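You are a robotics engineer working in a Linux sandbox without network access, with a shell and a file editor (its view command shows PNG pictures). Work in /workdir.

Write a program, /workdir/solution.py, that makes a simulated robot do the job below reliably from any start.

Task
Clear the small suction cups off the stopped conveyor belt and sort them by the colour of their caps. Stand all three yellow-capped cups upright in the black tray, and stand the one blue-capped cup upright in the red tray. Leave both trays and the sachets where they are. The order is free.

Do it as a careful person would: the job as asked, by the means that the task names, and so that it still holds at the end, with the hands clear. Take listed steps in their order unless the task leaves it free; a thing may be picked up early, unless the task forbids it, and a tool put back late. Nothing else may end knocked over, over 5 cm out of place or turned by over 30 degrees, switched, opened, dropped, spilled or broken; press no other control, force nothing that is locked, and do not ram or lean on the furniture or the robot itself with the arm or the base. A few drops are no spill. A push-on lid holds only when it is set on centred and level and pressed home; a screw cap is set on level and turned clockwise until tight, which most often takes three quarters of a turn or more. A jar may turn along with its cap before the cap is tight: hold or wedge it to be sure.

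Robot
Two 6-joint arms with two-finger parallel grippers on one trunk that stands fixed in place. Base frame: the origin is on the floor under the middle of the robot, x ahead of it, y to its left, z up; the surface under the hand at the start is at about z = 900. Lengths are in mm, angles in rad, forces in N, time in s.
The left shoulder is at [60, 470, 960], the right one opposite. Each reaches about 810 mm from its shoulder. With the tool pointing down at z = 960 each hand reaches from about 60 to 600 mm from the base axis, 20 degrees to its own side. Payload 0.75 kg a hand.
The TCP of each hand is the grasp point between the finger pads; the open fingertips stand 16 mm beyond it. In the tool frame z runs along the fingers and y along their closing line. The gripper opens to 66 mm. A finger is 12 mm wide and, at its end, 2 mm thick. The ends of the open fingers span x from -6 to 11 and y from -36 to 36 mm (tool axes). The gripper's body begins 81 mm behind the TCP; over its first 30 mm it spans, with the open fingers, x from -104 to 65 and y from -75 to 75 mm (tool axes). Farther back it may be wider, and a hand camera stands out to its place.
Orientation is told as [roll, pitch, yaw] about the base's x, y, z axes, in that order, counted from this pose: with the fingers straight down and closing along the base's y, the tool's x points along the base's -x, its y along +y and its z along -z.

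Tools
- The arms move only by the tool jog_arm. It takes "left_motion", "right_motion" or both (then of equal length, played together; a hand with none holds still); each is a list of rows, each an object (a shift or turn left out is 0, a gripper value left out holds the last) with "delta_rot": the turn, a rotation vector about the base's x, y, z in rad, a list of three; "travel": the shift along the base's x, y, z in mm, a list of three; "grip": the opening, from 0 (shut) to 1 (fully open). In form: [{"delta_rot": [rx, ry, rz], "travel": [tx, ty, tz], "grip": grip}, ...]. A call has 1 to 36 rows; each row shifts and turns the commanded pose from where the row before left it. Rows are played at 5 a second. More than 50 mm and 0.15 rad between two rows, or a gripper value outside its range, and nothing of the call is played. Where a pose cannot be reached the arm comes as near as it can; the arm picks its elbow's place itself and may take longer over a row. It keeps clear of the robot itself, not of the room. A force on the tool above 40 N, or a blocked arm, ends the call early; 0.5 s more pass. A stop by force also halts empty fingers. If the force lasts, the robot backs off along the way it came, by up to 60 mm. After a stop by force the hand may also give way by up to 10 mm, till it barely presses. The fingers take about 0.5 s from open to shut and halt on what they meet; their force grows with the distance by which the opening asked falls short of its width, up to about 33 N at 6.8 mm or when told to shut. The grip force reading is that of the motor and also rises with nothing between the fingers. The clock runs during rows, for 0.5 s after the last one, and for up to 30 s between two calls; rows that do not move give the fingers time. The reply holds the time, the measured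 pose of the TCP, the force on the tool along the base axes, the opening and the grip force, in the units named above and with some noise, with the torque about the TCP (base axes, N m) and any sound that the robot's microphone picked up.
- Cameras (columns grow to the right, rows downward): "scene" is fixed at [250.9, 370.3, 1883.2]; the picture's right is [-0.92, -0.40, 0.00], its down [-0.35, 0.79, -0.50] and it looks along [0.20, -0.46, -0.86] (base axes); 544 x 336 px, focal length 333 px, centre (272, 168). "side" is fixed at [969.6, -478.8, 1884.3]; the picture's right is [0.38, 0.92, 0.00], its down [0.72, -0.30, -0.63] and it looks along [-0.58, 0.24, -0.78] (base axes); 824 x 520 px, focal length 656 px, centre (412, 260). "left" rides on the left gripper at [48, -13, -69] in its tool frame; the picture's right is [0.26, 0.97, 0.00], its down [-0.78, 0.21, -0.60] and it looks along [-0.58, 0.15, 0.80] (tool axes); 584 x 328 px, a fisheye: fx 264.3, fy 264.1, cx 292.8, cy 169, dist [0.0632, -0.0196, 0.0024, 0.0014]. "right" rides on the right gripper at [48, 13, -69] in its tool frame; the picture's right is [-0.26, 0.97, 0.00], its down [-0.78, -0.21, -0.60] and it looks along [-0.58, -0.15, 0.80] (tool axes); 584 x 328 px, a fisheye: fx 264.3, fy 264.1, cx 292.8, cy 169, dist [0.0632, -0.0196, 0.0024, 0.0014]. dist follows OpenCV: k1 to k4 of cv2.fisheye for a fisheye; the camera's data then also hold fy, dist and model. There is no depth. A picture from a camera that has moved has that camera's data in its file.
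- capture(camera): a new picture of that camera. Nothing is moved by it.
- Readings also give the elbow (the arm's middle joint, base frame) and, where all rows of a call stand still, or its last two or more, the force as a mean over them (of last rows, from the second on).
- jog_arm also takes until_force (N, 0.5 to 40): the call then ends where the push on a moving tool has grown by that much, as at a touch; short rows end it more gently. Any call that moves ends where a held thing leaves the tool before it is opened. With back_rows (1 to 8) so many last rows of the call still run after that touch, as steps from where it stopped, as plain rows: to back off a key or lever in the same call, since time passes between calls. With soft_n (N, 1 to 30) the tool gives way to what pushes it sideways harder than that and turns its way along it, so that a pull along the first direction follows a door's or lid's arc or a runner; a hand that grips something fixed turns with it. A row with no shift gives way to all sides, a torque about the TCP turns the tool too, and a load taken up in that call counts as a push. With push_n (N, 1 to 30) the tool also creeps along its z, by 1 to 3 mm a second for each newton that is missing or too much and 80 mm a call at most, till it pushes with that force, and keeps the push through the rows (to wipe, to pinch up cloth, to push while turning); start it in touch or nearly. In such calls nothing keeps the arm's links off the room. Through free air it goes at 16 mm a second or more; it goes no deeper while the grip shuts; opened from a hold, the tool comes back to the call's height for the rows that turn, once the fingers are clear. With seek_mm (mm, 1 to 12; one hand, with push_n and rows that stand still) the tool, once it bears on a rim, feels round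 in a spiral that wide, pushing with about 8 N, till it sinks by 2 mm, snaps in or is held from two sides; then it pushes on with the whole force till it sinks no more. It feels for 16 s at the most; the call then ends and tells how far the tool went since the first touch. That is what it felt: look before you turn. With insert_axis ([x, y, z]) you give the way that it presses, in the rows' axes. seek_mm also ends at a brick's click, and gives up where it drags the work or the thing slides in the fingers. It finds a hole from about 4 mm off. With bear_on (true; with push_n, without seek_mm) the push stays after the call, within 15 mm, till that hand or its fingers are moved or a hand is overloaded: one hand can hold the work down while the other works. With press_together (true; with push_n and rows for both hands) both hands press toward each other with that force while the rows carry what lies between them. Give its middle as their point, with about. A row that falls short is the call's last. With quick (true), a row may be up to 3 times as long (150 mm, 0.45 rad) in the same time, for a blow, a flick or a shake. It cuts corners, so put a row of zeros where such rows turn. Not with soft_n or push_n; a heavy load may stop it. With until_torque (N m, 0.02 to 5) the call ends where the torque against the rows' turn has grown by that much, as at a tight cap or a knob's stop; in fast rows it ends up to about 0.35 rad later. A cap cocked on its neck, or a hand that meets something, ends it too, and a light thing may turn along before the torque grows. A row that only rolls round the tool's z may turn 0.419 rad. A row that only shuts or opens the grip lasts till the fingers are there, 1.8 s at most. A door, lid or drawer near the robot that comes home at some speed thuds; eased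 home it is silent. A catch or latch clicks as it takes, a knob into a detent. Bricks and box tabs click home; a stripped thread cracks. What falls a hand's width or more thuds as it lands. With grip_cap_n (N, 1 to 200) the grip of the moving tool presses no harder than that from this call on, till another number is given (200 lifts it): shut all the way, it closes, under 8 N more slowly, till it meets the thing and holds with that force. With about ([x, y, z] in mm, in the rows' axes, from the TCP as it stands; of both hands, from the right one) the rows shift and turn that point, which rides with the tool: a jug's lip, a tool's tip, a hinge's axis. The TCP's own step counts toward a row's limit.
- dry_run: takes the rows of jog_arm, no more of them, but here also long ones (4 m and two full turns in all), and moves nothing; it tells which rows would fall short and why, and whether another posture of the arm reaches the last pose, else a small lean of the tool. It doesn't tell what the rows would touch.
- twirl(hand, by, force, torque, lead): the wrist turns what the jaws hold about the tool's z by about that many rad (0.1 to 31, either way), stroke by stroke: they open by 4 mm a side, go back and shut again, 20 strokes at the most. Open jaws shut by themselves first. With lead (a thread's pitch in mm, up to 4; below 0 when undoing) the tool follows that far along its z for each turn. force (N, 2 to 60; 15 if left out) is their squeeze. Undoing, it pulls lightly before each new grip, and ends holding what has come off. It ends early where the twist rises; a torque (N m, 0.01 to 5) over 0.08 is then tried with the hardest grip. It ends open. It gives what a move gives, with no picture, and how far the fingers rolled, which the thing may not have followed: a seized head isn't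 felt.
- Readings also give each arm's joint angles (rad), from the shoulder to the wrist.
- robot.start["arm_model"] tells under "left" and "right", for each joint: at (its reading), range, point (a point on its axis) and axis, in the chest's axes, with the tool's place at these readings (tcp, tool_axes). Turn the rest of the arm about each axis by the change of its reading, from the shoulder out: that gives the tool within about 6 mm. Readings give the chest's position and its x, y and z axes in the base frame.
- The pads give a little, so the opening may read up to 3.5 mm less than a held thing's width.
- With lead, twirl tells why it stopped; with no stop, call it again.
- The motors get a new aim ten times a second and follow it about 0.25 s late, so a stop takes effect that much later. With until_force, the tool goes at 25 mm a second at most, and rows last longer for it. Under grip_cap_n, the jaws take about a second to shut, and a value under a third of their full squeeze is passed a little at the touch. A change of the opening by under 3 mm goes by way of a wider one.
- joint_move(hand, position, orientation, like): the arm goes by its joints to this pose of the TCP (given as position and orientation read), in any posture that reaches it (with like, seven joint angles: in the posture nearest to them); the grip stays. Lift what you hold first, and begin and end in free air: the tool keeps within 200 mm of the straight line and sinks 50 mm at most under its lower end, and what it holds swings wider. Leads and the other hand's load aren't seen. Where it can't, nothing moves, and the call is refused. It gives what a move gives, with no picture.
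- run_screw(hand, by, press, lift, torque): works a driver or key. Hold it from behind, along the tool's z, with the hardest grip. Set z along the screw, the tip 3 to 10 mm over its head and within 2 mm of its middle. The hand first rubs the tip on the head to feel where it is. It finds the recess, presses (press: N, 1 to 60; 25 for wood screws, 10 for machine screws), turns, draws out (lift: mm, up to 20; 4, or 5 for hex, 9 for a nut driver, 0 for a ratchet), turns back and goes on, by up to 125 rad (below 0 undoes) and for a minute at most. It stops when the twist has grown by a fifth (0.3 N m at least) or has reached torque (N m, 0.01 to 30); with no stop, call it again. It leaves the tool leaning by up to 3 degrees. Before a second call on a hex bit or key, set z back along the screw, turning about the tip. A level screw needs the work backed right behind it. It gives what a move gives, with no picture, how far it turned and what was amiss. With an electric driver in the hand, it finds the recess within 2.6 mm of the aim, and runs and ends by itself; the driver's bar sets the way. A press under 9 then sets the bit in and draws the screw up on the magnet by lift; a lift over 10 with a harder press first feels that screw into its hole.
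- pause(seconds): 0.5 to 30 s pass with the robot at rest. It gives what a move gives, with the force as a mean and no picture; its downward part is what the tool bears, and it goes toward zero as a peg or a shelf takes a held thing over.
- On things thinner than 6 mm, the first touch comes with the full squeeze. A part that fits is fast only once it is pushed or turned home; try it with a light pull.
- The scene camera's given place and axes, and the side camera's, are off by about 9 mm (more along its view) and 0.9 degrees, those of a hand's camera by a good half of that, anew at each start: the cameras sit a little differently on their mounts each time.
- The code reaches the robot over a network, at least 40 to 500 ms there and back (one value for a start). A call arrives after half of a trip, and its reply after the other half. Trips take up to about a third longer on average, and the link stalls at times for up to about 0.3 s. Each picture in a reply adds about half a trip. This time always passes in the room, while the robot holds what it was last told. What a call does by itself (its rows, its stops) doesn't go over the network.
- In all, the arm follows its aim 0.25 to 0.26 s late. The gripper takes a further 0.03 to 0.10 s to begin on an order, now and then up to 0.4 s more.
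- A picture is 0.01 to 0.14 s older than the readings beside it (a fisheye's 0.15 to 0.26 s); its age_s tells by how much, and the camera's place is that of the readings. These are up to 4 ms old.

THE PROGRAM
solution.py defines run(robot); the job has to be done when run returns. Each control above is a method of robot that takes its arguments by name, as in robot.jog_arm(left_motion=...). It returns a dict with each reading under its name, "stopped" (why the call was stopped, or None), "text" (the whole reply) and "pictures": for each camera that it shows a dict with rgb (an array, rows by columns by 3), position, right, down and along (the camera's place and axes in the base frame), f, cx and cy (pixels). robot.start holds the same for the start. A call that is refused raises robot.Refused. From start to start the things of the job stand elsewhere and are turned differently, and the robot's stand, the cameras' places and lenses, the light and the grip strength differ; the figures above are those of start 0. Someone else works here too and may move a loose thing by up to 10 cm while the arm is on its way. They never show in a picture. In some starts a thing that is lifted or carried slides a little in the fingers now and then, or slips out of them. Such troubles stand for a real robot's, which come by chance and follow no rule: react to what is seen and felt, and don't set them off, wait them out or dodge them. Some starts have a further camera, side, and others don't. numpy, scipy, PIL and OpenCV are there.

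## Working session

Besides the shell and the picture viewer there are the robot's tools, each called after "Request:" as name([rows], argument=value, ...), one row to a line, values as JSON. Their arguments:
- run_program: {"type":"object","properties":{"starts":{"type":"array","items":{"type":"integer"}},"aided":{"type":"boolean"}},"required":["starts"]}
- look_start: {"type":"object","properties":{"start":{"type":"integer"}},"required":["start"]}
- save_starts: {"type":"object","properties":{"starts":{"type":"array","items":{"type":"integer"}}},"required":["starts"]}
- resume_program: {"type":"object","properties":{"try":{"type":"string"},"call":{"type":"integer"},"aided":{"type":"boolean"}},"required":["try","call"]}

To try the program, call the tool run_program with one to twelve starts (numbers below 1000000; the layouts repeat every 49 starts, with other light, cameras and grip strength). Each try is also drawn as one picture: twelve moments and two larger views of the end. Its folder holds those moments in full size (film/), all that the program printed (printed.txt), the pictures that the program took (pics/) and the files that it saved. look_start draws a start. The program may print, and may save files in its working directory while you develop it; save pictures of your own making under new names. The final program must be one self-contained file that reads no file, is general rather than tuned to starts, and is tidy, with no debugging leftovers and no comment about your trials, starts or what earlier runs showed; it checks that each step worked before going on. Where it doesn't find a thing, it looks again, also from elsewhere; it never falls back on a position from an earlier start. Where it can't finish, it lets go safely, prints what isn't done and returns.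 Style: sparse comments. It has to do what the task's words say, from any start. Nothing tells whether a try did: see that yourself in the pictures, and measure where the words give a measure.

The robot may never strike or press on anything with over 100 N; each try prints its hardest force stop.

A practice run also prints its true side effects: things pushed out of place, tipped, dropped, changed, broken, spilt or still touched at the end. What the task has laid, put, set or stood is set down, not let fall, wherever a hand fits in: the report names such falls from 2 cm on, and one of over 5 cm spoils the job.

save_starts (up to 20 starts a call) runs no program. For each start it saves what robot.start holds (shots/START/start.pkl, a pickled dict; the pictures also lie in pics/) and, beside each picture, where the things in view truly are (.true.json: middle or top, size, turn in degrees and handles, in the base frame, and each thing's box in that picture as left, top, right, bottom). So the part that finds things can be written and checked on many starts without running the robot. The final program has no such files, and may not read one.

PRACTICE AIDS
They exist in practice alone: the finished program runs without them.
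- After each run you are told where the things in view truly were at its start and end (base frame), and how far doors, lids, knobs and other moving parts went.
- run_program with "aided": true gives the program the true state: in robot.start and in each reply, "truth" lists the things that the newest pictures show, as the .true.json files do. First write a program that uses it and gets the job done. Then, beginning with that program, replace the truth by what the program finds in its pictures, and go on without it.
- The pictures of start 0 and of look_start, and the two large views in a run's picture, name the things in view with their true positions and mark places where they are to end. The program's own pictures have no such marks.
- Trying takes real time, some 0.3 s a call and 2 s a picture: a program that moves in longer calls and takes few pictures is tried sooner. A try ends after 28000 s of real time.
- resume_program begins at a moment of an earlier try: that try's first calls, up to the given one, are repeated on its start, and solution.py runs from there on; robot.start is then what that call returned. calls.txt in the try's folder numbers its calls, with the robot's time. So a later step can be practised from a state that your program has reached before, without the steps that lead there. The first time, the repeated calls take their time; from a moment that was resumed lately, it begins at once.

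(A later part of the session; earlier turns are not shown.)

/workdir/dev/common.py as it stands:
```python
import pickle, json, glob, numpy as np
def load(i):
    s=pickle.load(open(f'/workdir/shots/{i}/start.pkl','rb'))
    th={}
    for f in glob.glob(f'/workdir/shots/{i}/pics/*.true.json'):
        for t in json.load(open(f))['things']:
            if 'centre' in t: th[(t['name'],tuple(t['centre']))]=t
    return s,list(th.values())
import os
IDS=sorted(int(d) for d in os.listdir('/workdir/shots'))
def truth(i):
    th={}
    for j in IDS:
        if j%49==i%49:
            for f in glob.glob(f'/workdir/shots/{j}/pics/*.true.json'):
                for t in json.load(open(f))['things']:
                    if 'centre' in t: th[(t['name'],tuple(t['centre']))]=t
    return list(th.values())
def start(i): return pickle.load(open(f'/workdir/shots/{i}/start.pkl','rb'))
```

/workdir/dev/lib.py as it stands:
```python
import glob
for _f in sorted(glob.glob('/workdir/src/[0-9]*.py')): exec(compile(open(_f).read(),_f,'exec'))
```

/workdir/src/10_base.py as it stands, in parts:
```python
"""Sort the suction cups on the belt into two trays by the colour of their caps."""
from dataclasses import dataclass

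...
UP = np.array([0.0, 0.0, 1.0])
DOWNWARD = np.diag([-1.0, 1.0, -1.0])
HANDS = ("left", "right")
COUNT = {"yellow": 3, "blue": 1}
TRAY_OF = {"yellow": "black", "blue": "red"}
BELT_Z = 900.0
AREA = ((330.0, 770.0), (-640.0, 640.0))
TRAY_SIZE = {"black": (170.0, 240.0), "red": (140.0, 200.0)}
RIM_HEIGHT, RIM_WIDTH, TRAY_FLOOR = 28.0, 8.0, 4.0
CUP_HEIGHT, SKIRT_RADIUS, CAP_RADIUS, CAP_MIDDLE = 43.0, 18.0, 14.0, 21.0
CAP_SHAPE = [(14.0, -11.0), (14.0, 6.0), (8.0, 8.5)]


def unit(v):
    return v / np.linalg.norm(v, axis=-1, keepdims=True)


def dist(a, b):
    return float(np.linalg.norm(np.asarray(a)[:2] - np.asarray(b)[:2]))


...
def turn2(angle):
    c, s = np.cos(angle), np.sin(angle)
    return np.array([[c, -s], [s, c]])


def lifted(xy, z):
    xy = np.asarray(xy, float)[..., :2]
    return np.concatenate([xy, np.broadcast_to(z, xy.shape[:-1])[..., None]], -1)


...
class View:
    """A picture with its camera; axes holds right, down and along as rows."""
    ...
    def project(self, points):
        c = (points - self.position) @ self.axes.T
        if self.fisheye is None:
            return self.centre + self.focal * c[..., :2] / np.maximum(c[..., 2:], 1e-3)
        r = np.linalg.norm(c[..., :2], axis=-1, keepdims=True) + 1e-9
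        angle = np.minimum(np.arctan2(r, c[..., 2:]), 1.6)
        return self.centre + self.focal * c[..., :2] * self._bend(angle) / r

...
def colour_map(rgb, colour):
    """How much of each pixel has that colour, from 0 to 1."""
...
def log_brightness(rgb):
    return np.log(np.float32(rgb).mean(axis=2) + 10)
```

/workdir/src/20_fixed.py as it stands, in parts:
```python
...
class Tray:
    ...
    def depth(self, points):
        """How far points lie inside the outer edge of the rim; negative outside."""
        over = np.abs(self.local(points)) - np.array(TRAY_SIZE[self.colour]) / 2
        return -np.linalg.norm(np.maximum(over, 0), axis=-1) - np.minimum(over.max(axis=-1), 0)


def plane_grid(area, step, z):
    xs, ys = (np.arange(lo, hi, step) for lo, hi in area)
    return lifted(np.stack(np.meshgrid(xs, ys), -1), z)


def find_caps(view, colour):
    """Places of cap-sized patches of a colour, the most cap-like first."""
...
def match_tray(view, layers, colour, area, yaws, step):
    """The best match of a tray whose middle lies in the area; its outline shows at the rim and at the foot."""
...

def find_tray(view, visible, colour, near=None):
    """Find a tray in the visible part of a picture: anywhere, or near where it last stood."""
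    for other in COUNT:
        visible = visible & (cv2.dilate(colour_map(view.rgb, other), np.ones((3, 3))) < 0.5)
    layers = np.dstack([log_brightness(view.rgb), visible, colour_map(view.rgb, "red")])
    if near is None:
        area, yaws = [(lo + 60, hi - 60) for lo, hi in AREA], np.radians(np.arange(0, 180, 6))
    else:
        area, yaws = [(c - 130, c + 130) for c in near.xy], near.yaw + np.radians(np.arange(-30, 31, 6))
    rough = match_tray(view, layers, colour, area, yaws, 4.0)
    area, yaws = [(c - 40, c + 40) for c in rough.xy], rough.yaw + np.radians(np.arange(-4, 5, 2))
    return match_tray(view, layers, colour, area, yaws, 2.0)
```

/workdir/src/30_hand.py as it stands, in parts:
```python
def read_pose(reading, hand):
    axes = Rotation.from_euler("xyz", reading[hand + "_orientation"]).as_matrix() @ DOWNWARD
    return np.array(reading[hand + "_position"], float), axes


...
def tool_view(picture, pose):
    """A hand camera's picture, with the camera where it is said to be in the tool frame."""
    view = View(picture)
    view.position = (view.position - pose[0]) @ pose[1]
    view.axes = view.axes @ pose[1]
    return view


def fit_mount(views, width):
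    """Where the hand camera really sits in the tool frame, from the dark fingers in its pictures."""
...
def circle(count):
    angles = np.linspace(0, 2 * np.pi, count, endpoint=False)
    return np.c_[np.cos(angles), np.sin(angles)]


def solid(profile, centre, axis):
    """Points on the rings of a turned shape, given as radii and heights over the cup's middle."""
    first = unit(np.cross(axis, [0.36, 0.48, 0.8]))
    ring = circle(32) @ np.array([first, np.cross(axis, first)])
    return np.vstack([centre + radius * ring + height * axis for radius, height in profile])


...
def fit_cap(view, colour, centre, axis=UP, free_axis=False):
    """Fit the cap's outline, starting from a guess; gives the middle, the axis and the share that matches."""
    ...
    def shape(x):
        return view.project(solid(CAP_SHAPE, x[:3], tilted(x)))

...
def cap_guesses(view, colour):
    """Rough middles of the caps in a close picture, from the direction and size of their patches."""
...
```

View /workdir/dev/m.png

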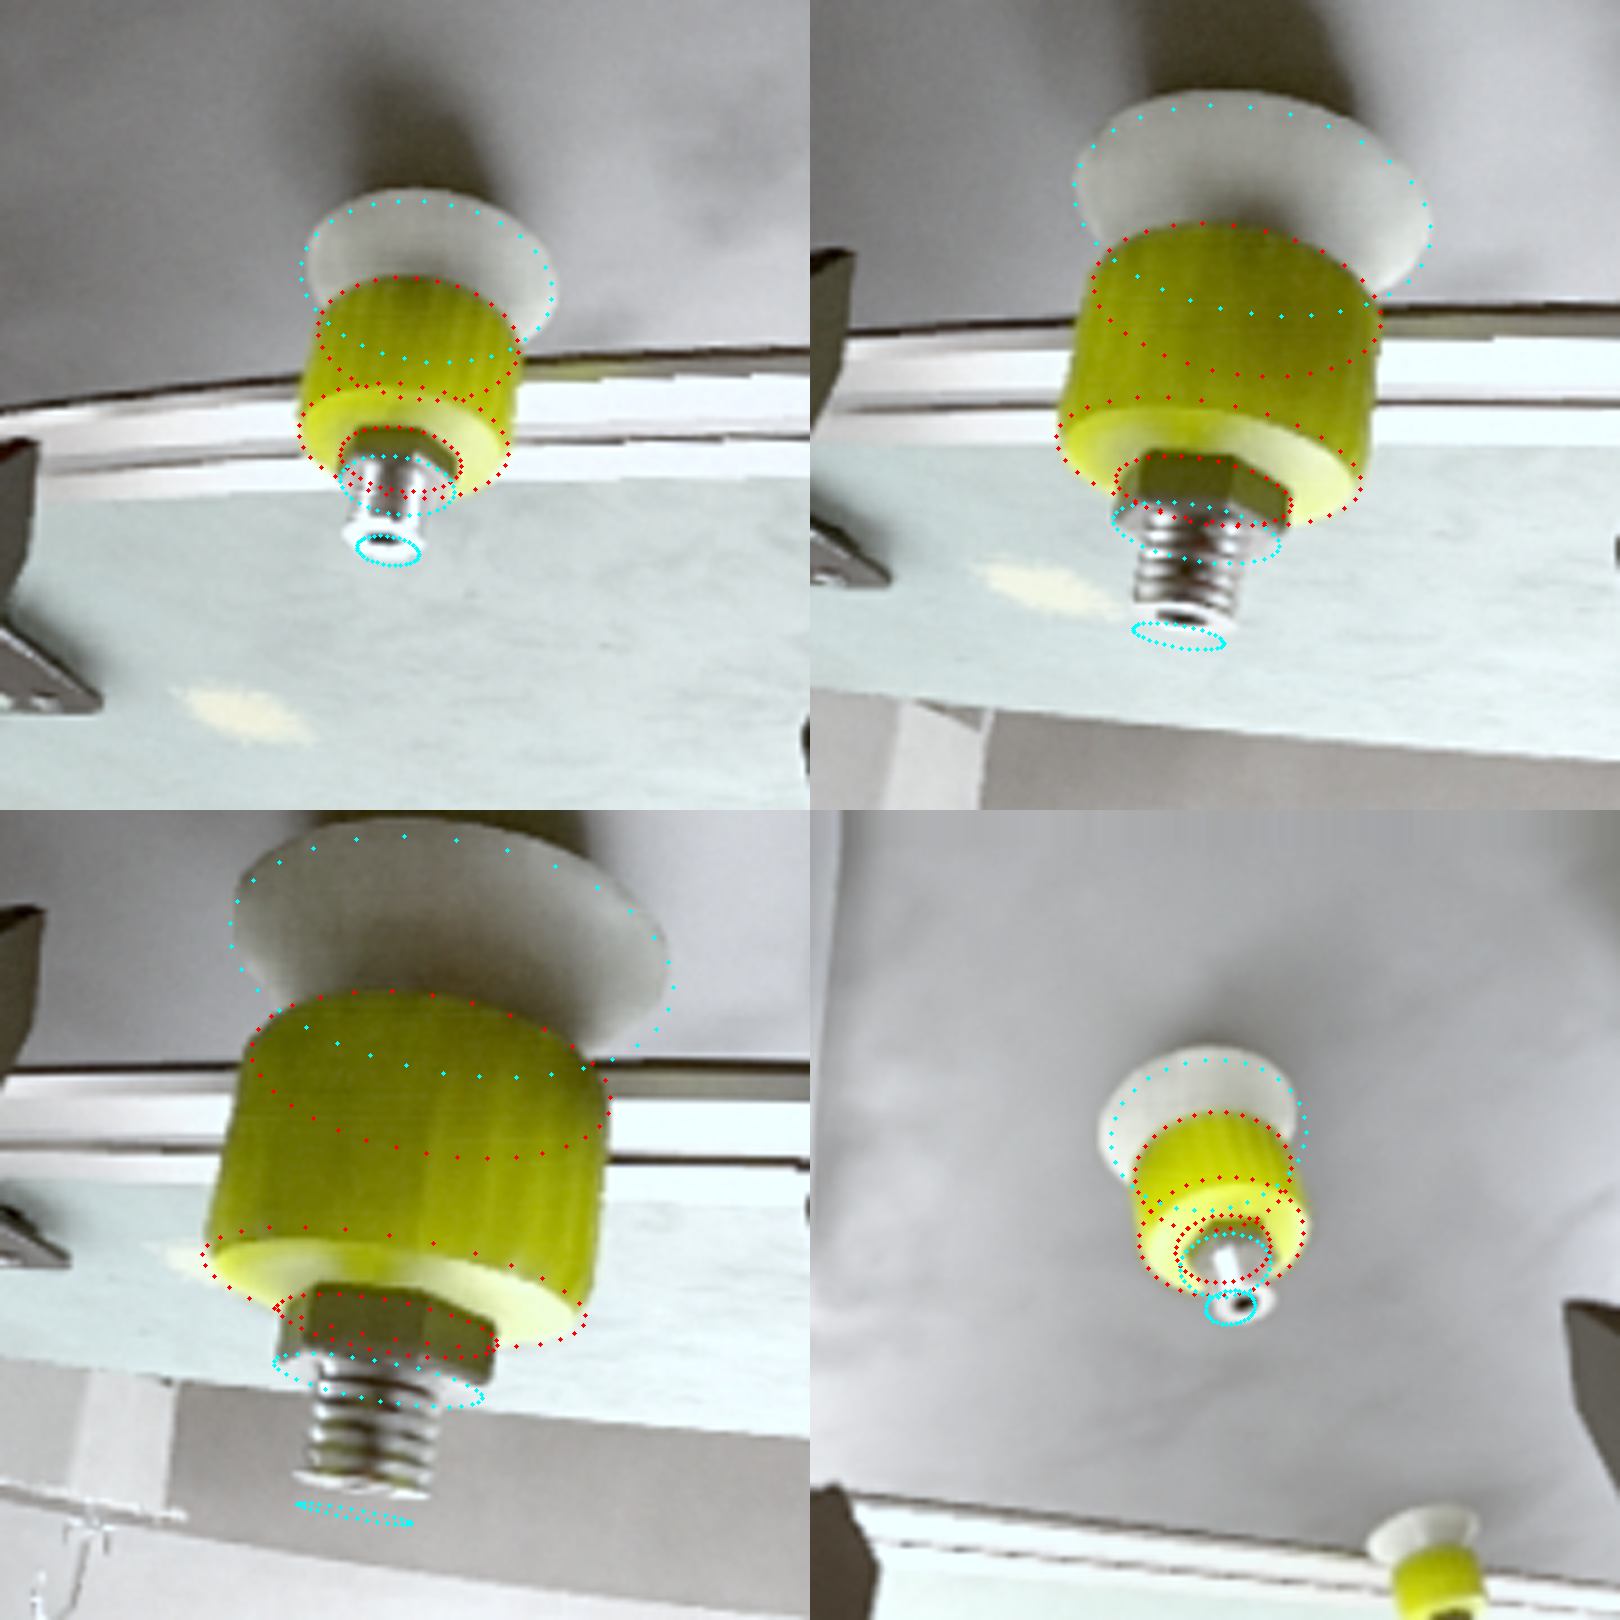

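```bash
cd /workdir; python3 - <<'EOF'
p='/workdir/src/10_base.py'
s=open(p).read()
s=s.replace("CAP_SHAPE = [(14.0, -11.0), (14.0, 6.0), (8.0, 8.5)]\n","""CAP_SHAPE = [(13.0, -9.5), (14.1, -8.0), (14.1, 6.5), (13.2, 8.0), (7.5, 9.0)]

UPPER_ARM, FOREARM, HAND_LENGTH, REACH = 306.0, 300.0, 200.0, 590.0
FULL_WIDTH, PICK_WIDTH, RELEASE_WIDTH = 66.0, 50.0, 42.0
HOLD = np.array([1.5, 0.0, 6.0])  # the middle of a held cup in the tool frame
LEANS = np.radians(np.arange(10, 56, 5))
TURNS = np.radians(np.arange(-75, 76, 15))
""")
open(p,'w').write(s)
EOF
cat > src/40_arm.py <<'EOF'


class Interrupted(Exception):
    """A step did not go as planned; the scene has to be looked at afresh."""


def tool_axes(heading, lean):
    """Fingers down and leaning toward the heading, with their closing line level."""
    heading, lean = np.broadcast_arrays(heading, lean)
    turns = Rotation.from_euler("ZY", np.c_[heading.ravel(), -lean.ravel()]).as_matrix()
    return turns.reshape(heading.shape + (3, 3)) @ DOWNWARD


class Link:
    """The robot with its newest readings."""

    def __init__(self, robot):
        self.robot, self.reading = robot, robot.start

    def jog(self, hand, rows):
        self.reading = self.robot.jog_arm(**{hand + "_motion": rows})
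        return self.reading["stopped"]

    def picture(self, camera):
        return self.robot.capture(camera=camera)["pictures"][camera]


class Arm:
    def __init__(self, link, hand):
        self.link, self.hand = link, hand
        start = link.reading
        self.shoulder = start["chest position"] + start["arm_model"][hand]["point"][1] @ np.array(start["chest axes"])
        self.side = np.sign(self.shoulder[1])
        self.open_views = [tool_view(start["pictures"][hand], self.pose)]
        self.mount = self.open_views[0].position
        self.parked = False

    @property
    def pose(self):
        return read_pose(self.link.reading, self.hand)

    @property
    def position(self):
        return self.pose[0]

    @property
    def width(self):
        return self.link.reading[self.hand + "_width"]

    def local(self, point):
        position, axes = self.pose
        return (point - position) @ axes

    def within_reach(self, position, axes):
        """The position, drawn in toward the shoulder if the wrist would be too far out."""
        wrist = position - HAND_LENGTH * axes[:, 2] - self.shoulder
        excess = np.hypot(*wrist[:2]) - np.sqrt((REACH + 6) ** 2 - wrist[2] ** 2)
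        return position - max(excess, 0) * lifted(unit(wrist[:2]), 0.0)

    def strain(self, position, axes):
        """A cost for poses near the end of the reach or with an awkward wrist."""
        wrist = position - HAND_LENGTH * axes[..., 2] - self.shoulder
        span = np.linalg.norm(wrist, axis=-1)
        bend = np.arccos(np.clip((span ** 2 + FOREARM ** 2 - UPPER_ARM ** 2) / (2 * span * FOREARM), -1, 1))
        slope = (np.arcsin(wrist[..., 2] / span) - bend)[..., None]
        outward = lifted(unit(wrist[..., :2]), 0.0)
        under = (axes[..., 2] * (np.sin(slope) * outward - np.cos(slope) * UP)).sum(axis=-1)
        aside = (axes[..., 2] * np.cross(UP, outward)).sum(axis=-1)
        roll = np.degrees(np.abs(np.arctan2(aside, under - 0.08)))
        return (0.05 * np.maximum(span - 550, 0) + 10 * np.maximum(span - REACH, 0)
                + 0.03 * roll + np.maximum(roll - 55, 0))

    def shift(self, travel, rotation=np.zeros(3), step=35.0, rest=0, width=None):
        count = int(np.ceil(max(np.linalg.norm(travel) / step, np.linalg.norm(rotation) / 0.13, 1)))
        row = {"travel": (travel / count).tolist(), "delta_rot": (rotation / count).tolist()}
        if width is not None:
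            row["grip"] = width / FULL_WIDTH
        rows = [row] * count + [{"travel": [0, 0, 0]}] * rest
        self.parked = False
        for first in range(0, len(rows), 36):
            stopped = self.link.jog(self.hand, rows[first:first + 36])
            note("   ", self.hand, self.link.reading["t"], "by", travel, "at", self.position, "w", self.width, stopped)  #D
            if stopped:
                raise Interrupted(f"the {self.hand} arm was stopped: {stopped}")

    def move(self, position, axes=None, **options):
        """The soft joints leave the tool off its command, so each move is reckoned from the reading."""
        now, axes_now = self.pose
        axes = axes_now if axes is None else axes
        rotation = Rotation.from_matrix(axes @ axes_now.T).as_rotvec()
        self.shift(self.within_reach(position, axes) - now, rotation, **options)

    def rise(self, z, **options):
        for _ in range(3):
            if self.position[2] > z - 5:
                return
            self.move(lifted(self.position, z), **options)

    def grip(self, width):
        self.shift(np.zeros(3), width=width, rest=1)

    def park(self):
        if not self.parked:
            self.rise(BELT_Z + 130)
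            heading = -0.7 * self.side
            place = lifted(self.shoulder[:2] + turn2(heading) @ [220, 0], BELT_Z + 210)
            self.move(place, tool_axes(heading, 0.0), step=45, width=FULL_WIDTH)
            self.parked = True

    def look(self):
        picture = self.link.picture(self.hand)
        if self.width > FULL_WIDTH - 1 and len(self.open_views) < 3:
            self.open_views.append(tool_view(picture, self.pose))
            mount, score = fit_mount(self.open_views, FULL_WIDTH)
            note("mount", self.hand, mount, score)  #D
            if score > 0.35:
                self.mount = mount
        view = View(picture)
        position, axes = self.pose
        view.position = position + axes @ self.mount
        return view

    def balls(self):
        """Balls that cover the arm, as middles and radii."""
        position, axes = self.pose
        elbow = np.array(self.link.reading[self.hand + "_elbow"], float)
        wrist = position - HAND_LENGTH * axes[:, 2]
        joints = [self.shoulder - 60 * UP, self.shoulder, elbow, wrist, position - 110 * axes[:, 2], position]
        chain = np.c_[joints, [75, 60, 55, 50, 95, 35]]
        return np.vstack([np.linspace(a, b, 8) for a, b in zip(chain, chain[1:])])
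EOF
cat > src/50_plan.py <<'EOF'


@dataclass(eq=False)
class Cup:
    colour: str
    xy: np.ndarray


@dataclass
class Transfer:
    score: float
    cup: Cup
    arm: Arm
    lean: int
    axes: np.ndarray
    relay: np.ndarray = None


def hand_balls(side, width):
    """The low parts of a hand as balls in the tool frame: camera, finger rail and fingers."""
    balls = [(53, -14 * side, -76, 16)] + [(26, y, -86, 13) for y in range(-62, 63, 31)]
    for back in range(0, 64, 7):
        for x in (-1 - 0.37 * back, 9 + 0.25 * back):
            for y in (width / 2, width / 2 + min(2 + 0.4 * back, 24)):
                balls += [(x, y, 15.5 - back, 0), (x, -y, 15.5 - back, 0)]
    return np.array(balls, float)


def gap(beside, above):
    return np.hypot(np.maximum(beside, 0), np.maximum(above, 0)) + np.minimum(np.maximum(beside, above), 0)


class Layout:
    """Where the cups and trays stand, and how a hand fits between them."""

    def __init__(self, cups, trays):
        self.cups, self.trays = cups, trays

    def floor(self, xy):
        inside = np.max([tray.depth(xy) for tray in self.trays.values()], axis=0) > 0
        return BELT_Z + TRAY_FLOOR * inside

    def is_sorted(self, cup):
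        return self.trays[TRAY_OF[cup.colour]].depth(cup.xy) > RIM_WIDTH

    def clearance(self, points, radii, cup):
        """The least gap between balls and everything but that cup; a rim's place is less sure than a cup's."""
        gaps = []
        for other in self.cups:
            if other is not cup:
                apart = np.linalg.norm(points[..., :2] - other.xy, axis=-1)
                above = points[..., 2] - self.floor(other.xy)
                gaps += [gap(apart - radius, above - top) for radius, top in CUP_STEPS]
        for tray in self.trays.values():
            beside = np.abs(tray.depth(points) - RIM_WIDTH / 2) - RIM_WIDTH / 2
            gaps.append(gap(0.6 * beside, points[..., 2] - BELT_Z - RIM_HEIGHT))
        return (np.min(gaps, axis=0) - radii).min(axis=-1)

    def postures(self, arm, cup, spots, picking):
        """For each spot and lean, the score and the tool axes of the best heading."""
        radial = np.arctan2(*(spots - arm.shoulder[:2]).T[::-1])
        axes = tool_axes(radial[:, None, None] + TURNS, LEANS[:, None])
        middles = lifted(spots, self.floor(spots) + CAP_MIDDLE)
        tcp = middles[:, None, None] - axes @ HOLD
        strain = arm.strain(tcp, axes) + 2 * np.abs(TURNS) + 4 * np.abs(LEANS[:, None] - 0.45)
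        fit = strain < 40
        balls = hand_balls(arm.side, PICK_WIDTH if picking else RELEASE_WIDTH)
        if picking:
            balls = np.vstack([balls - [0, 0, back, 0] for back in (0, 16, 32)])
        points = tcp[fit][:, None] + balls[:, :3] @ axes[fit].swapaxes(1, 2)
        room = np.minimum(self.clearance(points, balls[:, 3], cup), points[:, 0, 2] - balls[0, 3] - BELT_Z)
        scores = np.full(fit.shape, -99.0)
        scores[fit] = np.minimum(room, 20) - strain[fit]
        scores = np.minimum(scores, self.clearance(solid([(SKIRT_RADIUS, -18)], np.zeros(3), UP) + middles[:, None],
                                                   0, cup)[:, None, None] + (99 if picking else 0))
        best = scores.argmax(axis=-1)[..., None]
        return np.take_along_axis(scores, best, 2)[..., 0], np.take_along_axis(axes, best[..., None, None], 2)[:, :, 0]

    def tray_spots(self, arm, cup):
        """Spots in the cup's tray, and a cost for each: a row along its middle is filled from the far end."""
        tray = self.trays[TRAY_OF[cup.colour]]
        spots = tray.xy + plane_grid(((-24, 25), (-54, 55)), 6, 0)[::3, ::4, :2].reshape(-1, 2) @ turn2(-tray.yaw)
        local = tray.local(spots)
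        far = np.sign(tray.local(arm.shoulder)[1] + 1e-6) * -54
        row = [0.0] if COUNT[cup.colour] == 1 else [far, 0.0, -far]
        taken = [tray.local(c.xy)[1] for c in self.cups if c is not cup and tray.depth(c.xy) > 0]
        row = [y for y in row if all(abs(y - t) > 30 for t in taken)] or row
        costs = [0.12 * np.hypot(local[:, 0], local[:, 1] - y) + 2 * (y == 0 and len(row) > 2) + k for k, y in enumerate(row)]
        return spots, np.min(costs, axis=0)

    def drops(self, arm, cup):
        """For each lean, the best way to stand the cup in its tray: scores, spots and tool axes."""
        spots, costs = self.tray_spots(arm, cup)
        scores, axes = self.postures(arm, cup, spots, False)
        best = np.argmax(scores - costs[:, None], axis=0)
        leans = np.arange(len(LEANS))
        return scores[best, leans] - costs[best] / 2, spots[best], axes[best, leans]

    def belt_spots(self):
        """Spots on the belt between the two trays."""
        first, second = (tray.xy for tray in self.trays.values())
        across = turn2(np.pi / 2) @ unit(second - first)
        spots = np.array([first + share * (second - first) + aside * across
                          for share in np.linspace(0.2, 0.8, 13) for aside in np.linspace(-70, 70, 7)])
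        return spots[np.max([tray.depth(spots) for tray in self.trays.values()], axis=0) < -30]

    def plan(self, arms, cups):
        """The best next transfer: straight into a tray, or else to a spot from where that can be done."""
        def both(first, second):
            return np.minimum(first, second) + 0.05 * np.maximum(first, second)

        options = []
        picks = {(cup, arm): self.postures(arm, cup, cup.xy[None], True) for cup in cups for arm in arms}
        drops = {(cup, arm): self.drops(arm, cup)[0] for cup in cups for arm in arms}
        for (cup, arm), (scores, axes) in picks.items():
            total = both(scores[0], drops[cup, arm])
            lean = int(np.argmax(total))
            options.append(Transfer(total[lean], cup, arm, lean, axes[0, lean]))
        if max(option.score for option in options) < 5:
            spots = self.belt_spots()
            for cup in cups:
                onward = np.max([both(self.postures(arm, cup, spots, True)[0], drops[cup, arm]).max(axis=1)
                                 for arm in arms if drops[cup, arm].max() > -20] + [np.full(len(spots), -99)], axis=0)
                for arm in arms:
                    scores, axes = picks[cup, arm]
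                    total = both(both(scores, self.postures(arm, cup, spots, False)[0]), onward[:, None])
                    if total.size:
                        spot, lean = np.unravel_index(np.argmax(total), total.shape)
                        options.append(Transfer(total[spot, lean] - 4, cup, arm, lean, axes[0, lean], spots[spot]))
        return max(options, key=lambda option: option.score)
EOF
python3 - <<'EOF'
p='/workdir/src/10_base.py'
s=open(p).read()
s=s.replace("\nUPPER_ARM, FOREARM","CUP_STEPS = [(SKIRT_RADIUS, 8.0), (CAP_RADIUS, 30.0), (7.0, CUP_HEIGHT)]\n\nUPPER_ARM, FOREARM")
open(p,'w').write(s)
EOF
cat > dev/t6.py <<'EOF'
from common import *
from lib import *
import time,sys
np.set_printoptions(precision=0,suppress=True,linewidth=200)
class Rb: pass
def one(i):
    r=Rb(); r.start=start(i); link=Link(r); arms=[Arm(link,h) for h in HANDS]
    th=truth(i)
    cups=[Cup(c,np.array(t['centre'][:2])) for t in th for c in COUNT if c in t['name']]
    trays={c:Tray(c,np.array(t['centre'][:2]),np.radians(t['yaw'])) for t in th for c in TRAY_SIZE if c in t['name']}
    L=Layout(cups,trays); out=f'{i:2}'; t0=time.time()
    for k in range(9):
        todo=[c for c in cups if not L.is_sorted(c)]
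        if not todo: break
        T=L.plan(arms,todo)
        rad=np.arctan2(*(T.cup.xy-T.arm.shoulder[:2])[::-1]); tr=np.degrees(np.arctan2(T.axes[1,2],T.axes[0,2])-rad)
        if T.relay is None:
            sc,sp,ax=L.drops(T.arm,T.cup); T.cup.xy=sp[T.lean]; w=str(trays[TRAY_OF[T.cup.colour]].local(T.cup.xy))
        else: T.cup.xy=T.relay; w='R'+str(T.relay)
        out+=f' |{T.cup.colour[0]}{T.arm.hand[0]} s{T.score:.0f} l{np.degrees(LEANS[T.lean]):.0f} t{tr:.0f} {w}'
    return out+f' {time.time()-t0:.1f}s'
from multiprocessing import Pool
for o in Pool(2).map(one,range(49)): print(o)
EOF
cd dev; time python3 t6.py
```

```text
 0 |yr s19 l40 t-15 [ -0. -54.] |bl s19 l10 t-30 [0. 0.] |yr s15 l35 t-45 [0. 0.] |yl s14 l25 t-30 R[444.  -7.] |yr s19 l25 t-0 [ 0. 54.] 3.2s
 1 |bl s20 l15 t-0 [0. 0.] |yr s19 l40 t0 [  0. -54.] |yr s13 l40 t-45 [0. 0.] |yl s16 l40 t0 R[477.  -3.] |yr s19 l30 t0 [-0. 54.] 3.2s
 2 |yr s18 l35 t-15 [ -0. -54.] |bl s17 l10 t-60 [0. 0.] |yl s9 l35 t0 [ 0. 54.] |yl s16 l45 t0 R[418.  58.] |yr s19 l25 t0 [0. 0.] 3.8s
 3 |yr s20 l40 t0 [  0. -54.] |bl s17 l10 t-45 [0. 0.] |yr s16 l35 t-30 [0. 0.] |yl s14 l35 t15 R[452. -31.] |yr s19 l25 t0 [ 0. 54.] 2.6s
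 4 |bl s18 l20 t-45 [0. 0.] |yr s16 l45 t0 [-0. 54.] |yr s11 l35 t0 [0. 0.] |yl s15 l25 t-0 R[462.  14.] |yr s18 l20 t0 [  0. -54.] 2.0s
 5 |yr s20 l35 t0 [ -0. -54.] |yr s16 l25 t45 [0. 0.] |bl s12 l20 t-45 [0. 0.] |yl s-3 l45 t15 R[483. -56.] |yr s19 l25 t-0 [-0. 54.] 2.7s
 6 |yr s21 l25 t0 [  0. -54.] |bl s19 l20 t-15 [0. 0.] |yr s7 l25 t45 [0. 0.] |yr s5 l45 t0 [-0. 54.] 1.7s
 7 |yr s19 l30 t0 [ 0. 54.] |yr s18 l35 t0 [0. 0.] |bl s18 l20 t60 [0. 0.] |yl s16 l35 t-0 R[458. -18.] |yr s19 l25 t0 [ -0. -54.] 2.5s
 8 |yr s20 l35 t0 [ 0. 54.] |yr s11 l35 t-30 [0. 0.] |br s11 l50 t0 R[519.  18.] |bl s17 l25 t0 [0. 0.] |yr s4 l55 t0 R[542. -64.] |yr s19 l30 t0 [ -0. -54.] 2.7s
 9 |yr s21 l30 t0 [  0. -54.] |bl s19 l15 t-30 [0. 0.] |yr s8 l25 t45 [0. 0.] |yl s4 l55 t0 R[523. -66.] |yr s19 l25 t0 [-0. 54.] 3.3s
10 |bl s21 l25 t0 [0. 0.] |yr s18 l35 t0 [  0. -54.] |yl s16 l35 t-0 R[453.  19.] |yr s19 l30 t0 [0. 0.] |yl s8 l50 t-30 R[453.  19.] |yr s19 l25 t0 [-0. 54.] 7.7s
11 |bl s20 l25 t0 [0. 0.] |yr s20 l30 t0 [ 0. 54.] |yr s6 l45 t-15 [ -0. -54.] |yl s-0 l40 t-30 R[456. -11.] |yr s18 l20 t0 [0. 0.] 2.9s
12 |bl s19 l25 t-15 [0. 0.] |yr s18 l40 t0 [-0. 54.] |yr s18 l25 t30 [0. 0.] |yl s16 l45 t0 R[489. -52.] |yr s19 l25 t0 [  0. -54.] 3.3s
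13 |bl s21 l25 t0 [0. 0.] |yr s21 l25 t0 [ 0. 54.] |yr s8 l45 t15 [24. -0.] |yr s7 l35 t45 [ -0. -54.] 1.5s
14 |bl s18 l15 t-15 [0. 0.] |yr s16 l45 t-15 [-0. 54.] |yl s7 l40 t0 [  0. -54.] |yl s14 l25 t-15 R[447.  52.] |yr s17 l25 t15 [0. 0.] 3.4s
15 |yr s21 l25 t0 [  0. -54.] |bl s17 l15 t-45 [0. 0.] |yr s5 l20 t45 [0. 0.] |yl s12 l40 t45 R[453. -66.] |yr s19 l25 t-0 [-0. 54.] 2.8s
16 |yr s21 l25 t0 [-0. 54.] |yr s19 l30 t0 [0. 0.] |bl s19 l25 t0 [0. 0.] |yl s8 l35 t-45 R[424. -55.] |yr s19 l15 t0 [ -0. -54.] 2.8s
17 |bl s20 l30 t0 [0. 0.] |yr s20 l25 t-15 [ -0. -54.] |yr s16 l25 t15 [0. 0.] |yl s16 l25 t0 R[468.  -1.] |yr s19 l25 t0 [-0. 54.] 2.5s
18 |yr s19 l35 t0 [  0. -54.] |bl s18 l20 t0 [0. 0.] |yr s6 l35 t0 [0. 0.] |yl s15 l30 t-15 R[419.  34.] |yr s18 l20 t15 [-0. 54.] 3.5s
19 |yr s20 l25 t0 [  0. -54.] |bl s18 l30 t0 [0. 0.] |yr s18 l25 t45 [0. 0.] |yr s11 l40 t0 [-0. 54.] 1.4s
20 |bl s20 l15 t0 [0. 0.] |yr s18 l25 t15 [  0. -54.] |yl s12 l30 t-15 R[464.  26.] |yr s19 l30 t0 [0. 0.] |yl s4 l50 t-30 R[464.  26.] |yr s19 l25 t0 [-0. 54.] 5.4s
21 |yr s18 l35 t-0 [-0. 54.] |bl s16 l15 t-60 [0. 0.] |yr s5 l40 t-45 [0. 0.] |yl s14 l45 t-0 R[500. -22.] |yr s17 l25 t0 [  0. -54.] 2.2s
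22 |yr s19 l30 t0 [ 0. 54.] |yr s14 l30 t30 [0. 0.] |bl s12 l30 t-60 [0. 0.] |yl s-0 l40 t-0 R[518. -19.] |yr s18 l25 t0 [ -0. -54.] 1.7s
23 |bl s19 l25 t-45 [0. 0.] |yr s15 l35 t0 [ 0. 54.] |yl s6 l45 t-0 [-24.   0.] |yl s15 l30 t-15 R[437.  65.] |yr s19 l25 t-0 [ -0. -54.] 3.2s
24 |bl s21 l25 t-0 [0. 0.] |yr s20 l25 t0 [-0. 54.] |yr s13 l35 t-30 [0. 0.] |yl s15 l30 t0 R[473. -14.] |yr s18 l15 t0 [  0. -54.] 2.5s
25 |yr s21 l25 t0 [  0. -54.] |yr s19 l35 t0 [0. 0.] |bl s19 l10 t0 [0. 0.] |yl s16 l45 t0 R[495. -55.] |yr s19 l25 t-0 [-0. 54.] 3.3s
26 |yr s21 l25 t0 [  0. -54.] |bl s19 l25 t0 [0. 0.] |yr s5 l35 t-45 [0. 0.] |yl s16 l45 t-0 R[479. -58.] |yr s19 l25 t-0 [-0. 54.] 3.0s
27 |bl s18 l20 t0 [0. 0.] |yr s18 l40 t-0 [  0. -54.] |yr s15 l30 t30 [0. 0.] |yl s16 l25 t0 R[432.  -1.] |yr s19 l25 t0 [-0. 54.] 4.1s
28 |bl s19 l10 t0 [0. 0.] |yr s18 l30 t-45 [-0. 54.] |yr s18 l25 t15 [ -0. -18.] |yl s4 l45 t-0 R[443. -29.] |yr s7 l25 t0 [-24. -54.] 2.7s
29 |yr s20 l30 t0 [ -0. -54.] |bl s8 l20 t-45 [0. 0.] |yr s8 l15 t45 [0. 0.] |yl s-7 l55 t15 R[521. -65.] |yr s18 l25 t0 [ 0. 54.] 2.2s
30 |bl s20 l25 t0 [0. 0.] |yr s20 l35 t0 [ 0. 54.] |yr s18 l35 t-0 [0. 0.] |yl s16 l40 t-0 R[496. -30.] |yr s19 l20 t0 [ -0. -54.] 2.1s
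31 |bl s18 l10 t0 [0. 0.] |yr s13 l50 t-30 [ 0. 54.] |yl s16 l25 t0 R[448.  90.] |yr s19 l35 t0 [0. 0.] |yl s12 l25 t-15 R[448.  90.] |yr s15 l35 t0 [ -0. -54.] 6.3s
32 |yr s20 l35 t0 [  0. -54.] |bl s19 l10 t0 [0. 0.] |yr s17 l25 t45 [-0. 54.] |yl s16 l35 t0 R[467. -37.] |yr s19 l20 t0 [0. 0.] 1.9s
33 |yr s21 l25 t0 [-0. 54.] |bl s19 l25 t0 [0. 0.] |yr s13 l30 t30 [0. 0.] |yl s15 l45 t-0 R[485. -27.] |yr s19 l25 t0 [  0. -54.] 2.2s
34 |yr s19 l30 t-15 [ -0. -54.] |bl s18 l20 t-30 [0. 0.] |yl s13 l50 t0 R[508. -15.] |yr s19 l30 t0 [0. 0.] |yr s-4 l45 t0 [ 0. 54.] 2.2s
35 |bl s19 l25 t-15 [0. 0.] |yr s17 l25 t-30 [-0. 54.] |yr s12 l35 t45 [0. 0.] |yl s16 l45 t0 R[458.   4.] |yr s19 l25 t0 [  0. -54.] 3.0s
36 |yr s21 l30 t0 [-0. 54.] |bl s18 l20 t-30 [0. 0.] |yr s16 l35 t-30 [0. 0.] |yl s7 l45 t15 R[484. -64.] |yr s19 l25 t0 [  0. -54.] 2.3s
37 |yr s19 l30 t0 [  0. -54.] |bl s19 l10 t0 [0. 0.] |yr s12 l35 t-45 [0. 0.] |yl s14 l35 t0 R[447.  -3.] |yr s17 l25 t-0 [-0. 54.] 2.1s
38 |yr s20 l30 t-15 [ -0. -54.] |bl s19 l20 t0 [0. 0.] |yr s19 l30 t0 [0. 0.] |yl s5 l35 t0 R[439. -31.] |yr s19 l25 t0 [ 0. 54.] 2.1s
39 |bl s18 l20 t0 [0. 0.] |yr s17 l40 t-30 [ 0. 54.] |yr s17 l35 t0 [0. 0.] |yl s14 l35 t0 R[456.  72.] |yr s17 l30 t0 [ -0. -54.] 2.6s
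40 |bl s18 l20 t0 [0. 0.] |yr s15 l35 t-30 [-0. 54.] |yr s16 l35 t-15 [0. 0.] |yl s16 l40 t0 R[431.  45.] |yr s19 l20 t0 [ -0. -54.] 2.9s
41 |bl s18 l20 t-45 [0. 0.] |yr s14 l40 t-15 [ -0. -54.] |yl s16 l25 t0 R[452.  41.] |yr s19 l30 t0 [0. 0.] |yl s15 l30 t-0 R[454.  17.] |yr s18 l20 t15 [ 0. 54.] 5.6s
42 |yr s21 l25 t-0 [ 0. 54.] |yr s19 l30 t0 [0. 0.] |bl s17 l30 t-0 [0. 0.] |yl s13 l25 t-45 R[459.   9.] |yr s19 l25 t0 [ -0. -54.] 2.1s
43 |yr s19 l35 t0 [ -0. -54.] |bl s19 l25 t-0 [0. 0.] |yr s8 l35 t-0 [0. 0.] |yl s16 l35 t0 R[470. -28.] |yr s19 l25 t-0 [ 0. 54.] 1.8s
44 |yr s21 l25 t0 [  0. -54.] |bl s19 l25 t0 [0. 0.] |yr s14 l40 t0 [0. 0.] |yr s14 l30 t-60 [-0. 54.] 1.2s
45 |bl s21 l25 t0 [0. 0.] |yr s19 l40 t0 [ 0. 54.] |yr s5 l35 t-45 [0. 0.] |yl s16 l30 t0 R[466.  -0.] |yr s19 l25 t0 [ -0. -54.] 2.8s
46 |yr s19 l25 t30 [  0. -54.] |bl s19 l20 t0 [0. 0.] |yr s19 l25 t15 [0. 0.] |yr s18 l25 t45 [-0. 54.] 1.7s
47 |yr s19 l35 t0 [  0. -54.] |bl s17 l15 t-45 [0. 0.] |yl s15 l30 t-15 R[430. -39.] |yr s19 l25 t0 [0. 0.] |yl s3 l55 t0 R[430. -39.] |yr s19 l25 t0 [-0. 54.] 3.9s
48 |bl s18 l20 t0 [0. 0.] |yr s17 l45 t0 [ -0. -54.] |yl s13 l50 t-0 R[497.   3.] |yr s19 l30 t0 [0. 0.] |yl s12 l50 t-0 R[497.   3.] |yr s19 l25 t0 [ 0. 54.] 5.2s
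real	1m20.262s
user	2m9.458s
sys	0m12.199s
```

```bash
cd /workdir; cat > src/60_job.py <<'EOF'


def nearest(cups, colour, xy, within):
    near = [cup for cup in cups if cup.colour == colour and dist(cup.xy, xy) < within]
    return min(near, key=lambda cup: dist(cup.xy, xy), default=None)


def align(cups, others, limit):
    """The shift that lays the most cups onto the others, and how many those are."""
    best, best_count, best_value = np.zeros(2), 0, 0.0
    for shift in [b.xy - a.xy for a in cups for b in others if a.colour == b.colour and dist(a.xy, b.xy) < limit]:
        pairs = [(cup, nearest(others, cup.colour, cup.xy + shift, 16)) for cup in cups]
        shifts = [other.xy - cup.xy for cup, other in pairs if other]
        value = len(shifts) - 0.9 * np.linalg.norm(shift) / limit
        if value > best_value:
            best, best_count, best_value = np.mean(shifts, axis=0), len(shifts), value
    return best, best_count


def see_cups(view):
    """The cups that stand near a hand's camera."""
    cups = []
    for colour in COUNT:
        for guess in cap_guesses(view, colour):
            middle, _, match = fit_cap(view, colour, guess)
            away = np.linalg.norm(middle - view.position)
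            if match > 0.5 and away < 380 and abs(middle[2] - BELT_Z - CAP_MIDDLE - 2) < 12 + 0.08 * away:
                cups.append((Cup(colour, middle[:2]), middle))
    return cups


class FixedCamera:
    """A fixed camera is not quite where it is said to be; shift corrects the places that it gives."""

    def __init__(self, name):
        self.name, self.shift, self.trays = name, np.zeros(2), {}

    def view(self, link, arms):
        view = View(link.picture(self.name))
        hidden = np.zeros(view.rgb.shape[:2], np.uint8)
        for *middle, radius in np.vstack([arm.balls() for arm in arms]):
            size = view.focal[0] * radius / max((middle - view.position) @ view.axes[2], 100)
            cv2.circle(hidden, np.int32(view.project(np.array(middle))).tolist(), int(size), 1, -1)
        return view, hidden == 0


class Job:
    def __init__(self, robot):
        self.link = Link(robot)
        self.arms = [Arm(self.link, hand) for hand in HANDS]
        self.cameras = [FixedCamera(name) for name in ("side", "scene") if name in robot.start["pictures"]]
        self.layout = Layout([], {})
        self.stood = []

    def correct(self, shift):
        """Take over from a hand's camera how far the fixed cameras are off."""
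        for camera in self.cameras:
            camera.shift = camera.shift + shift
        for thing in self.layout.cups + list(self.layout.trays.values()):
            thing.xy = thing.xy + shift

    def survey(self):
        for arm in self.arms:
            arm.park()
        sightings, trays = [], {colour: [] for colour in TRAY_SIZE}
        for camera in self.cameras:
            view, visible = camera.view(self.link, self.arms)
            sightings.append([(Cup(colour, xy + camera.shift), share)
                              for colour in COUNT for xy, share in find_caps(view, colour)])
            for colour in TRAY_SIZE:
                tray = find_tray(view, visible, colour, camera.trays.get(colour))
                note(camera.name, colour, tray.xy + camera.shift, np.degrees(tray.yaw).round(), round(tray.score, 2))  #D
                if tray.score > 0.4:
                    camera.trays[colour] = tray
                    trays[colour].append((camera, tray))
        if len(sightings) == 2:
            shift, count = align(*([cup for cup, _ in seen] for seen in sightings), 70)
            for camera, seen, part in zip(self.cameras, sightings, (0.5, -0.5)):
                if count >= 2:
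                    camera.shift = camera.shift + part * shift
                    for cup, _ in seen:
                        cup.xy = cup.xy + part * shift
        self.layout.cups = merge_cups(sum(sightings, []))
        for colour, found in trays.items():
            if found:
                self.layout.trays[colour] = merge_trays([replace(t, xy=t.xy + c.shift) for c, t in found])
        note("survey", self.link.reading["t"], [(c.colour, c.xy) for c in self.layout.cups],  #D
             [(t.colour, t.xy) for t in self.layout.trays.values()], [c.shift for c in self.cameras])  #D

    def follow_trays(self):
        """Look past the arms whether a tray has been moved since the survey."""
        views = [camera.view(self.link, self.arms) for camera in self.cameras]
        for colour, tray in self.layout.trays.items():
            gain, moved = 0.0, []
            for camera, (view, visible) in zip(self.cameras, views):
                if colour in camera.trays:
                    before = camera.trays[colour]
                    now, kept = find_tray(view, visible, colour, before), find_tray(view, visible, colour, before, 8)
                    note("follow", camera.name, colour, now.xy - before.xy, round(now.score, 2), round(kept.score, 2))  #D
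                    if now.score > 0.4:
                        gain = max(gain, now.score - kept.score)
                        moved.append(replace(now, xy=tray.xy + now.xy - before.xy))
            if gain > 0.15:
                self.layout.trays[colour] = merge_trays(moved)

    def pick(self, arm, cup, axes):
        floor = self.layout.floor(cup.xy)
        middle = lifted(cup.xy, floor + CAP_MIDDLE)
        arm.move(middle - axes @ HOLD - 135 * axes[:, 2], axes, rest=1)
        seen = see_cups(arm.look())
        cups = [found for found, _ in seen]
        shift, count = align(self.layout.cups, cups, 55)
        found = nearest(cups, cup.colour, cup.xy + shift, 16)
        note("hover", [(c.colour, m) for c, m in seen], shift, count)  #D
        if found is None:
            raise Interrupted(f"the {cup.colour} cup is not where it was")
        self.correct(shift)
        middle = dict(seen)[found]
        if arm.strain(middle - axes @ HOLD, axes) > 70:
            raise Interrupted(f"the {cup.colour} cup is farther out than it seemed")
        for away in (55, 15, 0, 0, 0):
            aim = axes if away > 15 else arm.pose[1]
            arm.move(middle - aim @ HOLD - away * aim[:, 2], aim, step=20, rest=1, width=PICK_WIDTH)
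            view = arm.look()
            now, _, match = fit_cap(view, cup.colour, middle)
            off = arm.local(now) - HOLD
            note("close", away, now, round(match, 2), "off", off, "axis", np.degrees(fit_cap(view, cup.colour, now, free_axis=True)[1][:2]))  #D
            if match < 0.55 or np.linalg.norm(now - middle) > 6 + away / 4:
                raise Interrupted(f"the {cup.colour} cup has moved")
            middle = now
            if away == 0 and np.all(np.abs(off) < (3, 4, 3)):
                break
        if np.any(np.abs(off) > (5, 7, 5)):
            raise Interrupted("the fingers did not get round the cap")
        self.correct(middle[:2] - cup.xy)
        arm.grip(0.0)
        if not 22 < arm.width < 31:
            raise Interrupted(f"the fingers did not get hold of the {cup.colour} cup")
        position, axes = arm.pose
        return axes, (position + axes @ HOLD)[2] - floor

    def held(self, arm, cup):
        if arm.width < 15:
            raise Interrupted(f"the {cup.colour} cup slipped out")
        position, axes = arm.pose
        view = arm.look()
        middle, _, match = fit_cap(view, cup.colour, position + axes @ HOLD)
        middle2, axis, match2 = fit_cap(view, cup.colour, middle, free_axis=True)
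        note("held", arm.local(middle) - HOLD, round(match, 2), arm.local(middle2) - HOLD, round(match2, 2), np.degrees(axis[:2]))  #D

    def destination(self, transfer):
        arm, cup, lean = transfer.arm, transfer.cup, transfer.lean
        if transfer.relay is None:
            scores, spots, axes = self.layout.drops(arm, cup)
            return spots[lean], axes[lean], scores[lean]
        spots = self.layout.belt_spots()
        scores, axes = self.layout.postures(arm, cup, spots, False)
        best = np.argmax(scores[:, lean] - 0.5 * np.linalg.norm(spots - transfer.relay, axis=1))
        return spots[best], axes[best, lean], scores[best, lean]

    def set_down(self, arm, position):
        """Lower the cup in small steps till the hand no longer follows."""
        arm.move(position + 28 * UP, step=15)
        arm.move(position + 14 * UP, step=10)
        lag, steps = 0.0, []
        while lag < 7 or steps[-1] > 1.5:
            before = arm.position[2]
            if before < position[2] - 14:
                raise Interrupted("the cup found no floor")
            arm.shift(-4 * UP)
            steps.append(before - arm.position[2])
            lag = max(lag + 4 - steps[-1], 0)
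        note("contact", arm.position - position, np.array(steps))  #D
        if arm.position[2] > position[2] + 13:
            raise Interrupted("the cup met something")
        arm.shift(lag * UP)

    def transfer(self, transfer):
        arm, cup = transfer.arm, transfer.cup
        _, height = self.pick(arm, cup, transfer.axes)
        carry = BELT_Z + height + 90
        arm.move(arm.position + 40 * UP, step=12)
        arm.rise(carry, step=20)
        self.held(arm, cup)
        for _ in range(3):
            spot, axes, score = self.destination(transfer)
            position = lifted(spot, self.layout.floor(spot) + height) - axes @ HOLD
            note("to", spot, score)  #D
            if dist(arm.position, arm.within_reach(lifted(position, carry), axes)) < 10:
                break
            arm.move(lifted(position, carry), axes, step=25, rest=1)
            self.follow_trays()
        self.held(arm, cup)
        self.set_down(arm, position)
        middle = arm.position + arm.pose[1] @ HOLD
        arm.grip(RELEASE_WIDTH)
        arm.move(arm.position + 25 * UP, step=10)
        arm.move(middle - 60 * axes[:, 2], step=15, rest=1)
        view = arm.look()
        now, _, match = fit_cap(view, cup.colour, middle)
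        note("stood", now, now - middle, round(match, 2), np.degrees(fit_cap(view, cup.colour, now, free_axis=True)[1][:2]))  #D
        if match > 0.55:
            self.stood.append(Cup(cup.colour, now[:2]))

    def let_go(self, arm):
        for step in (lambda: arm.grip(max(PICK_WIDTH, arm.width)), lambda: arm.rise(BELT_Z + 130, step=15)):
            try:
                step()
            except Interrupted:
                pass

    def run(self):
        for _ in range(14):
            self.survey()
            todo = [cup for cup in self.layout.cups if not self.layout.is_sorted(cup)]
            if not todo:
                return
            transfer = self.layout.plan(self.arms, todo)
            note("PLAN", transfer.cup.colour, transfer.cup.xy, transfer.arm.hand, round(transfer.score), np.degrees(LEANS[transfer.lean]).round(), transfer.relay)  #D
            try:
                self.transfer(transfer)
            except Interrupted as reason:
                print(reason)
                self.let_go(transfer.arm)


def merge_cups(sightings):
    """Join what several pictures show, and keep the surest cups of each colour."""
    groups = []
    for cup, weight in sightings:
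        same = [g for g in groups if g[0][0].colour == cup.colour and dist(g[0][0].xy, cup.xy) < 25]
        if same:
            same[0].append((cup, weight))
        else:
            groups.append([(cup, weight)])
    groups.sort(key=lambda group: -sum(weight for _, weight in group))
    cups = [Cup(group[0][0].colour, np.mean([cup.xy for cup, _ in group], axis=0)) for group in groups]
    return [cup for colour, count in COUNT.items() for cup in [c for c in cups if c.colour == colour][:count]]


def merge_trays(trays):
    best = max(trays, key=lambda tray: tray.score)
    return replace(best, xy=np.mean([tray.xy for tray in trays if dist(tray.xy, best.xy) < 35], axis=0))


def run(robot):
    Job(robot).run()
EOF
python3 - <<'EOF'
p='/workdir/src/10_base.py'
s=open(p).read()
s=s.replace("from dataclasses import dataclass","from dataclasses import dataclass, replace")
open(p,'w').write(s)
p='/workdir/src/20_fixed.py'
s=open(p).read()
s=s[:s.index("def find_tray(")]+'''def find_tray(view, visible, colour, near=None, within=130):
    """Find a tray in the visible part of a picture: anywhere, or near where it last stood."""
    for other in COUNT:
        visible = visible & (cv2.dilate(colour_map(view.rgb, other), np.ones((3, 3))) < 0.5)
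    layers = np.dstack([log_brightness(view.rgb), visible, colour_map(view.rgb, "red")])
    if near is None:
        area, yaws = [(lo + 60, hi - 60) for lo, hi in AREA], np.radians(np.arange(0, 180, 6))
        near = match_tray(view, layers, colour, area, yaws, 4.0)
    elif within > 40:
        area, yaws = [(c - within, c + within) for c in near.xy], near.yaw + np.radians(np.arange(-30, 31, 6))
        near = match_tray(view, layers, colour, area, yaws, 4.0)
    within = min(within, 40)
    area, yaws = [(c - within, c + within) for c in near.xy], near.yaw + np.radians(np.arange(-4, 5, 2))
    return match_tray(view, layers, colour, area, yaws, 2.0)
'''
open(p,'w').write(s)
EOF
cat > src/99_dev.py <<'EOF'


import pickle as _pickle, traceback as _tb
np.set_printoptions(precision=1, suppress=True, linewidth=250)
_LOG = []


def note(*a):
    print(*[str(x).replace("array", "") for x in a])


class _Rec:
    def __init__(s, robot, hide):
        s._r, s.Refused, s._hide = robot, robot.Refused, hide
        s.start = dict(robot.start)
        if hide:
            s.start["pictures"] = {k: v for k, v in s.start["pictures"].items() if k != "side"}
        _LOG.append(("start", {}, s._pack(robot.start)))

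    def _pack(s, r):
        r = dict(r)
        if "pictures" in r:
            r["pictures"] = {k: dict(v, rgb=cv2.imencode(".png", v["rgb"])[1]) for k, v in r["pictures"].items()}
        return r

    def __getattr__(s, name):
        def call(**kw):
            r = getattr(s._r, name)(**kw)
            _LOG.append((name, kw, s._pack(r)))
            return r
        return call


_run = run


def run(robot):
    try:
        _run(_Rec(robot, HIDE_SIDE))
    except Exception:
        _tb.print_exc(file=__import__("sys").stdout)
    _pickle.dump(_LOG, open("log.pkl", "wb"))


HIDE_SIDE = False
EOF
cat > build.sh <<'EOF'
#!/bin/bash
# dev: with notes and recorder; final: stripped
cd /workdir
if [ "$1" = final ]; then cat src/[1-8]*.py | grep -v '#D$' > solution.py
else cat src/[1-9]*.py > solution.py; [ "$1" = noside ] && echo "HIDE_SIDE = True" >> solution.py; fi
python3 -m py_compile solution.py && wc -l solution.py
EOF
chmod +x build.sh; ./build.sh dev
```

```text
936 solution.py
```

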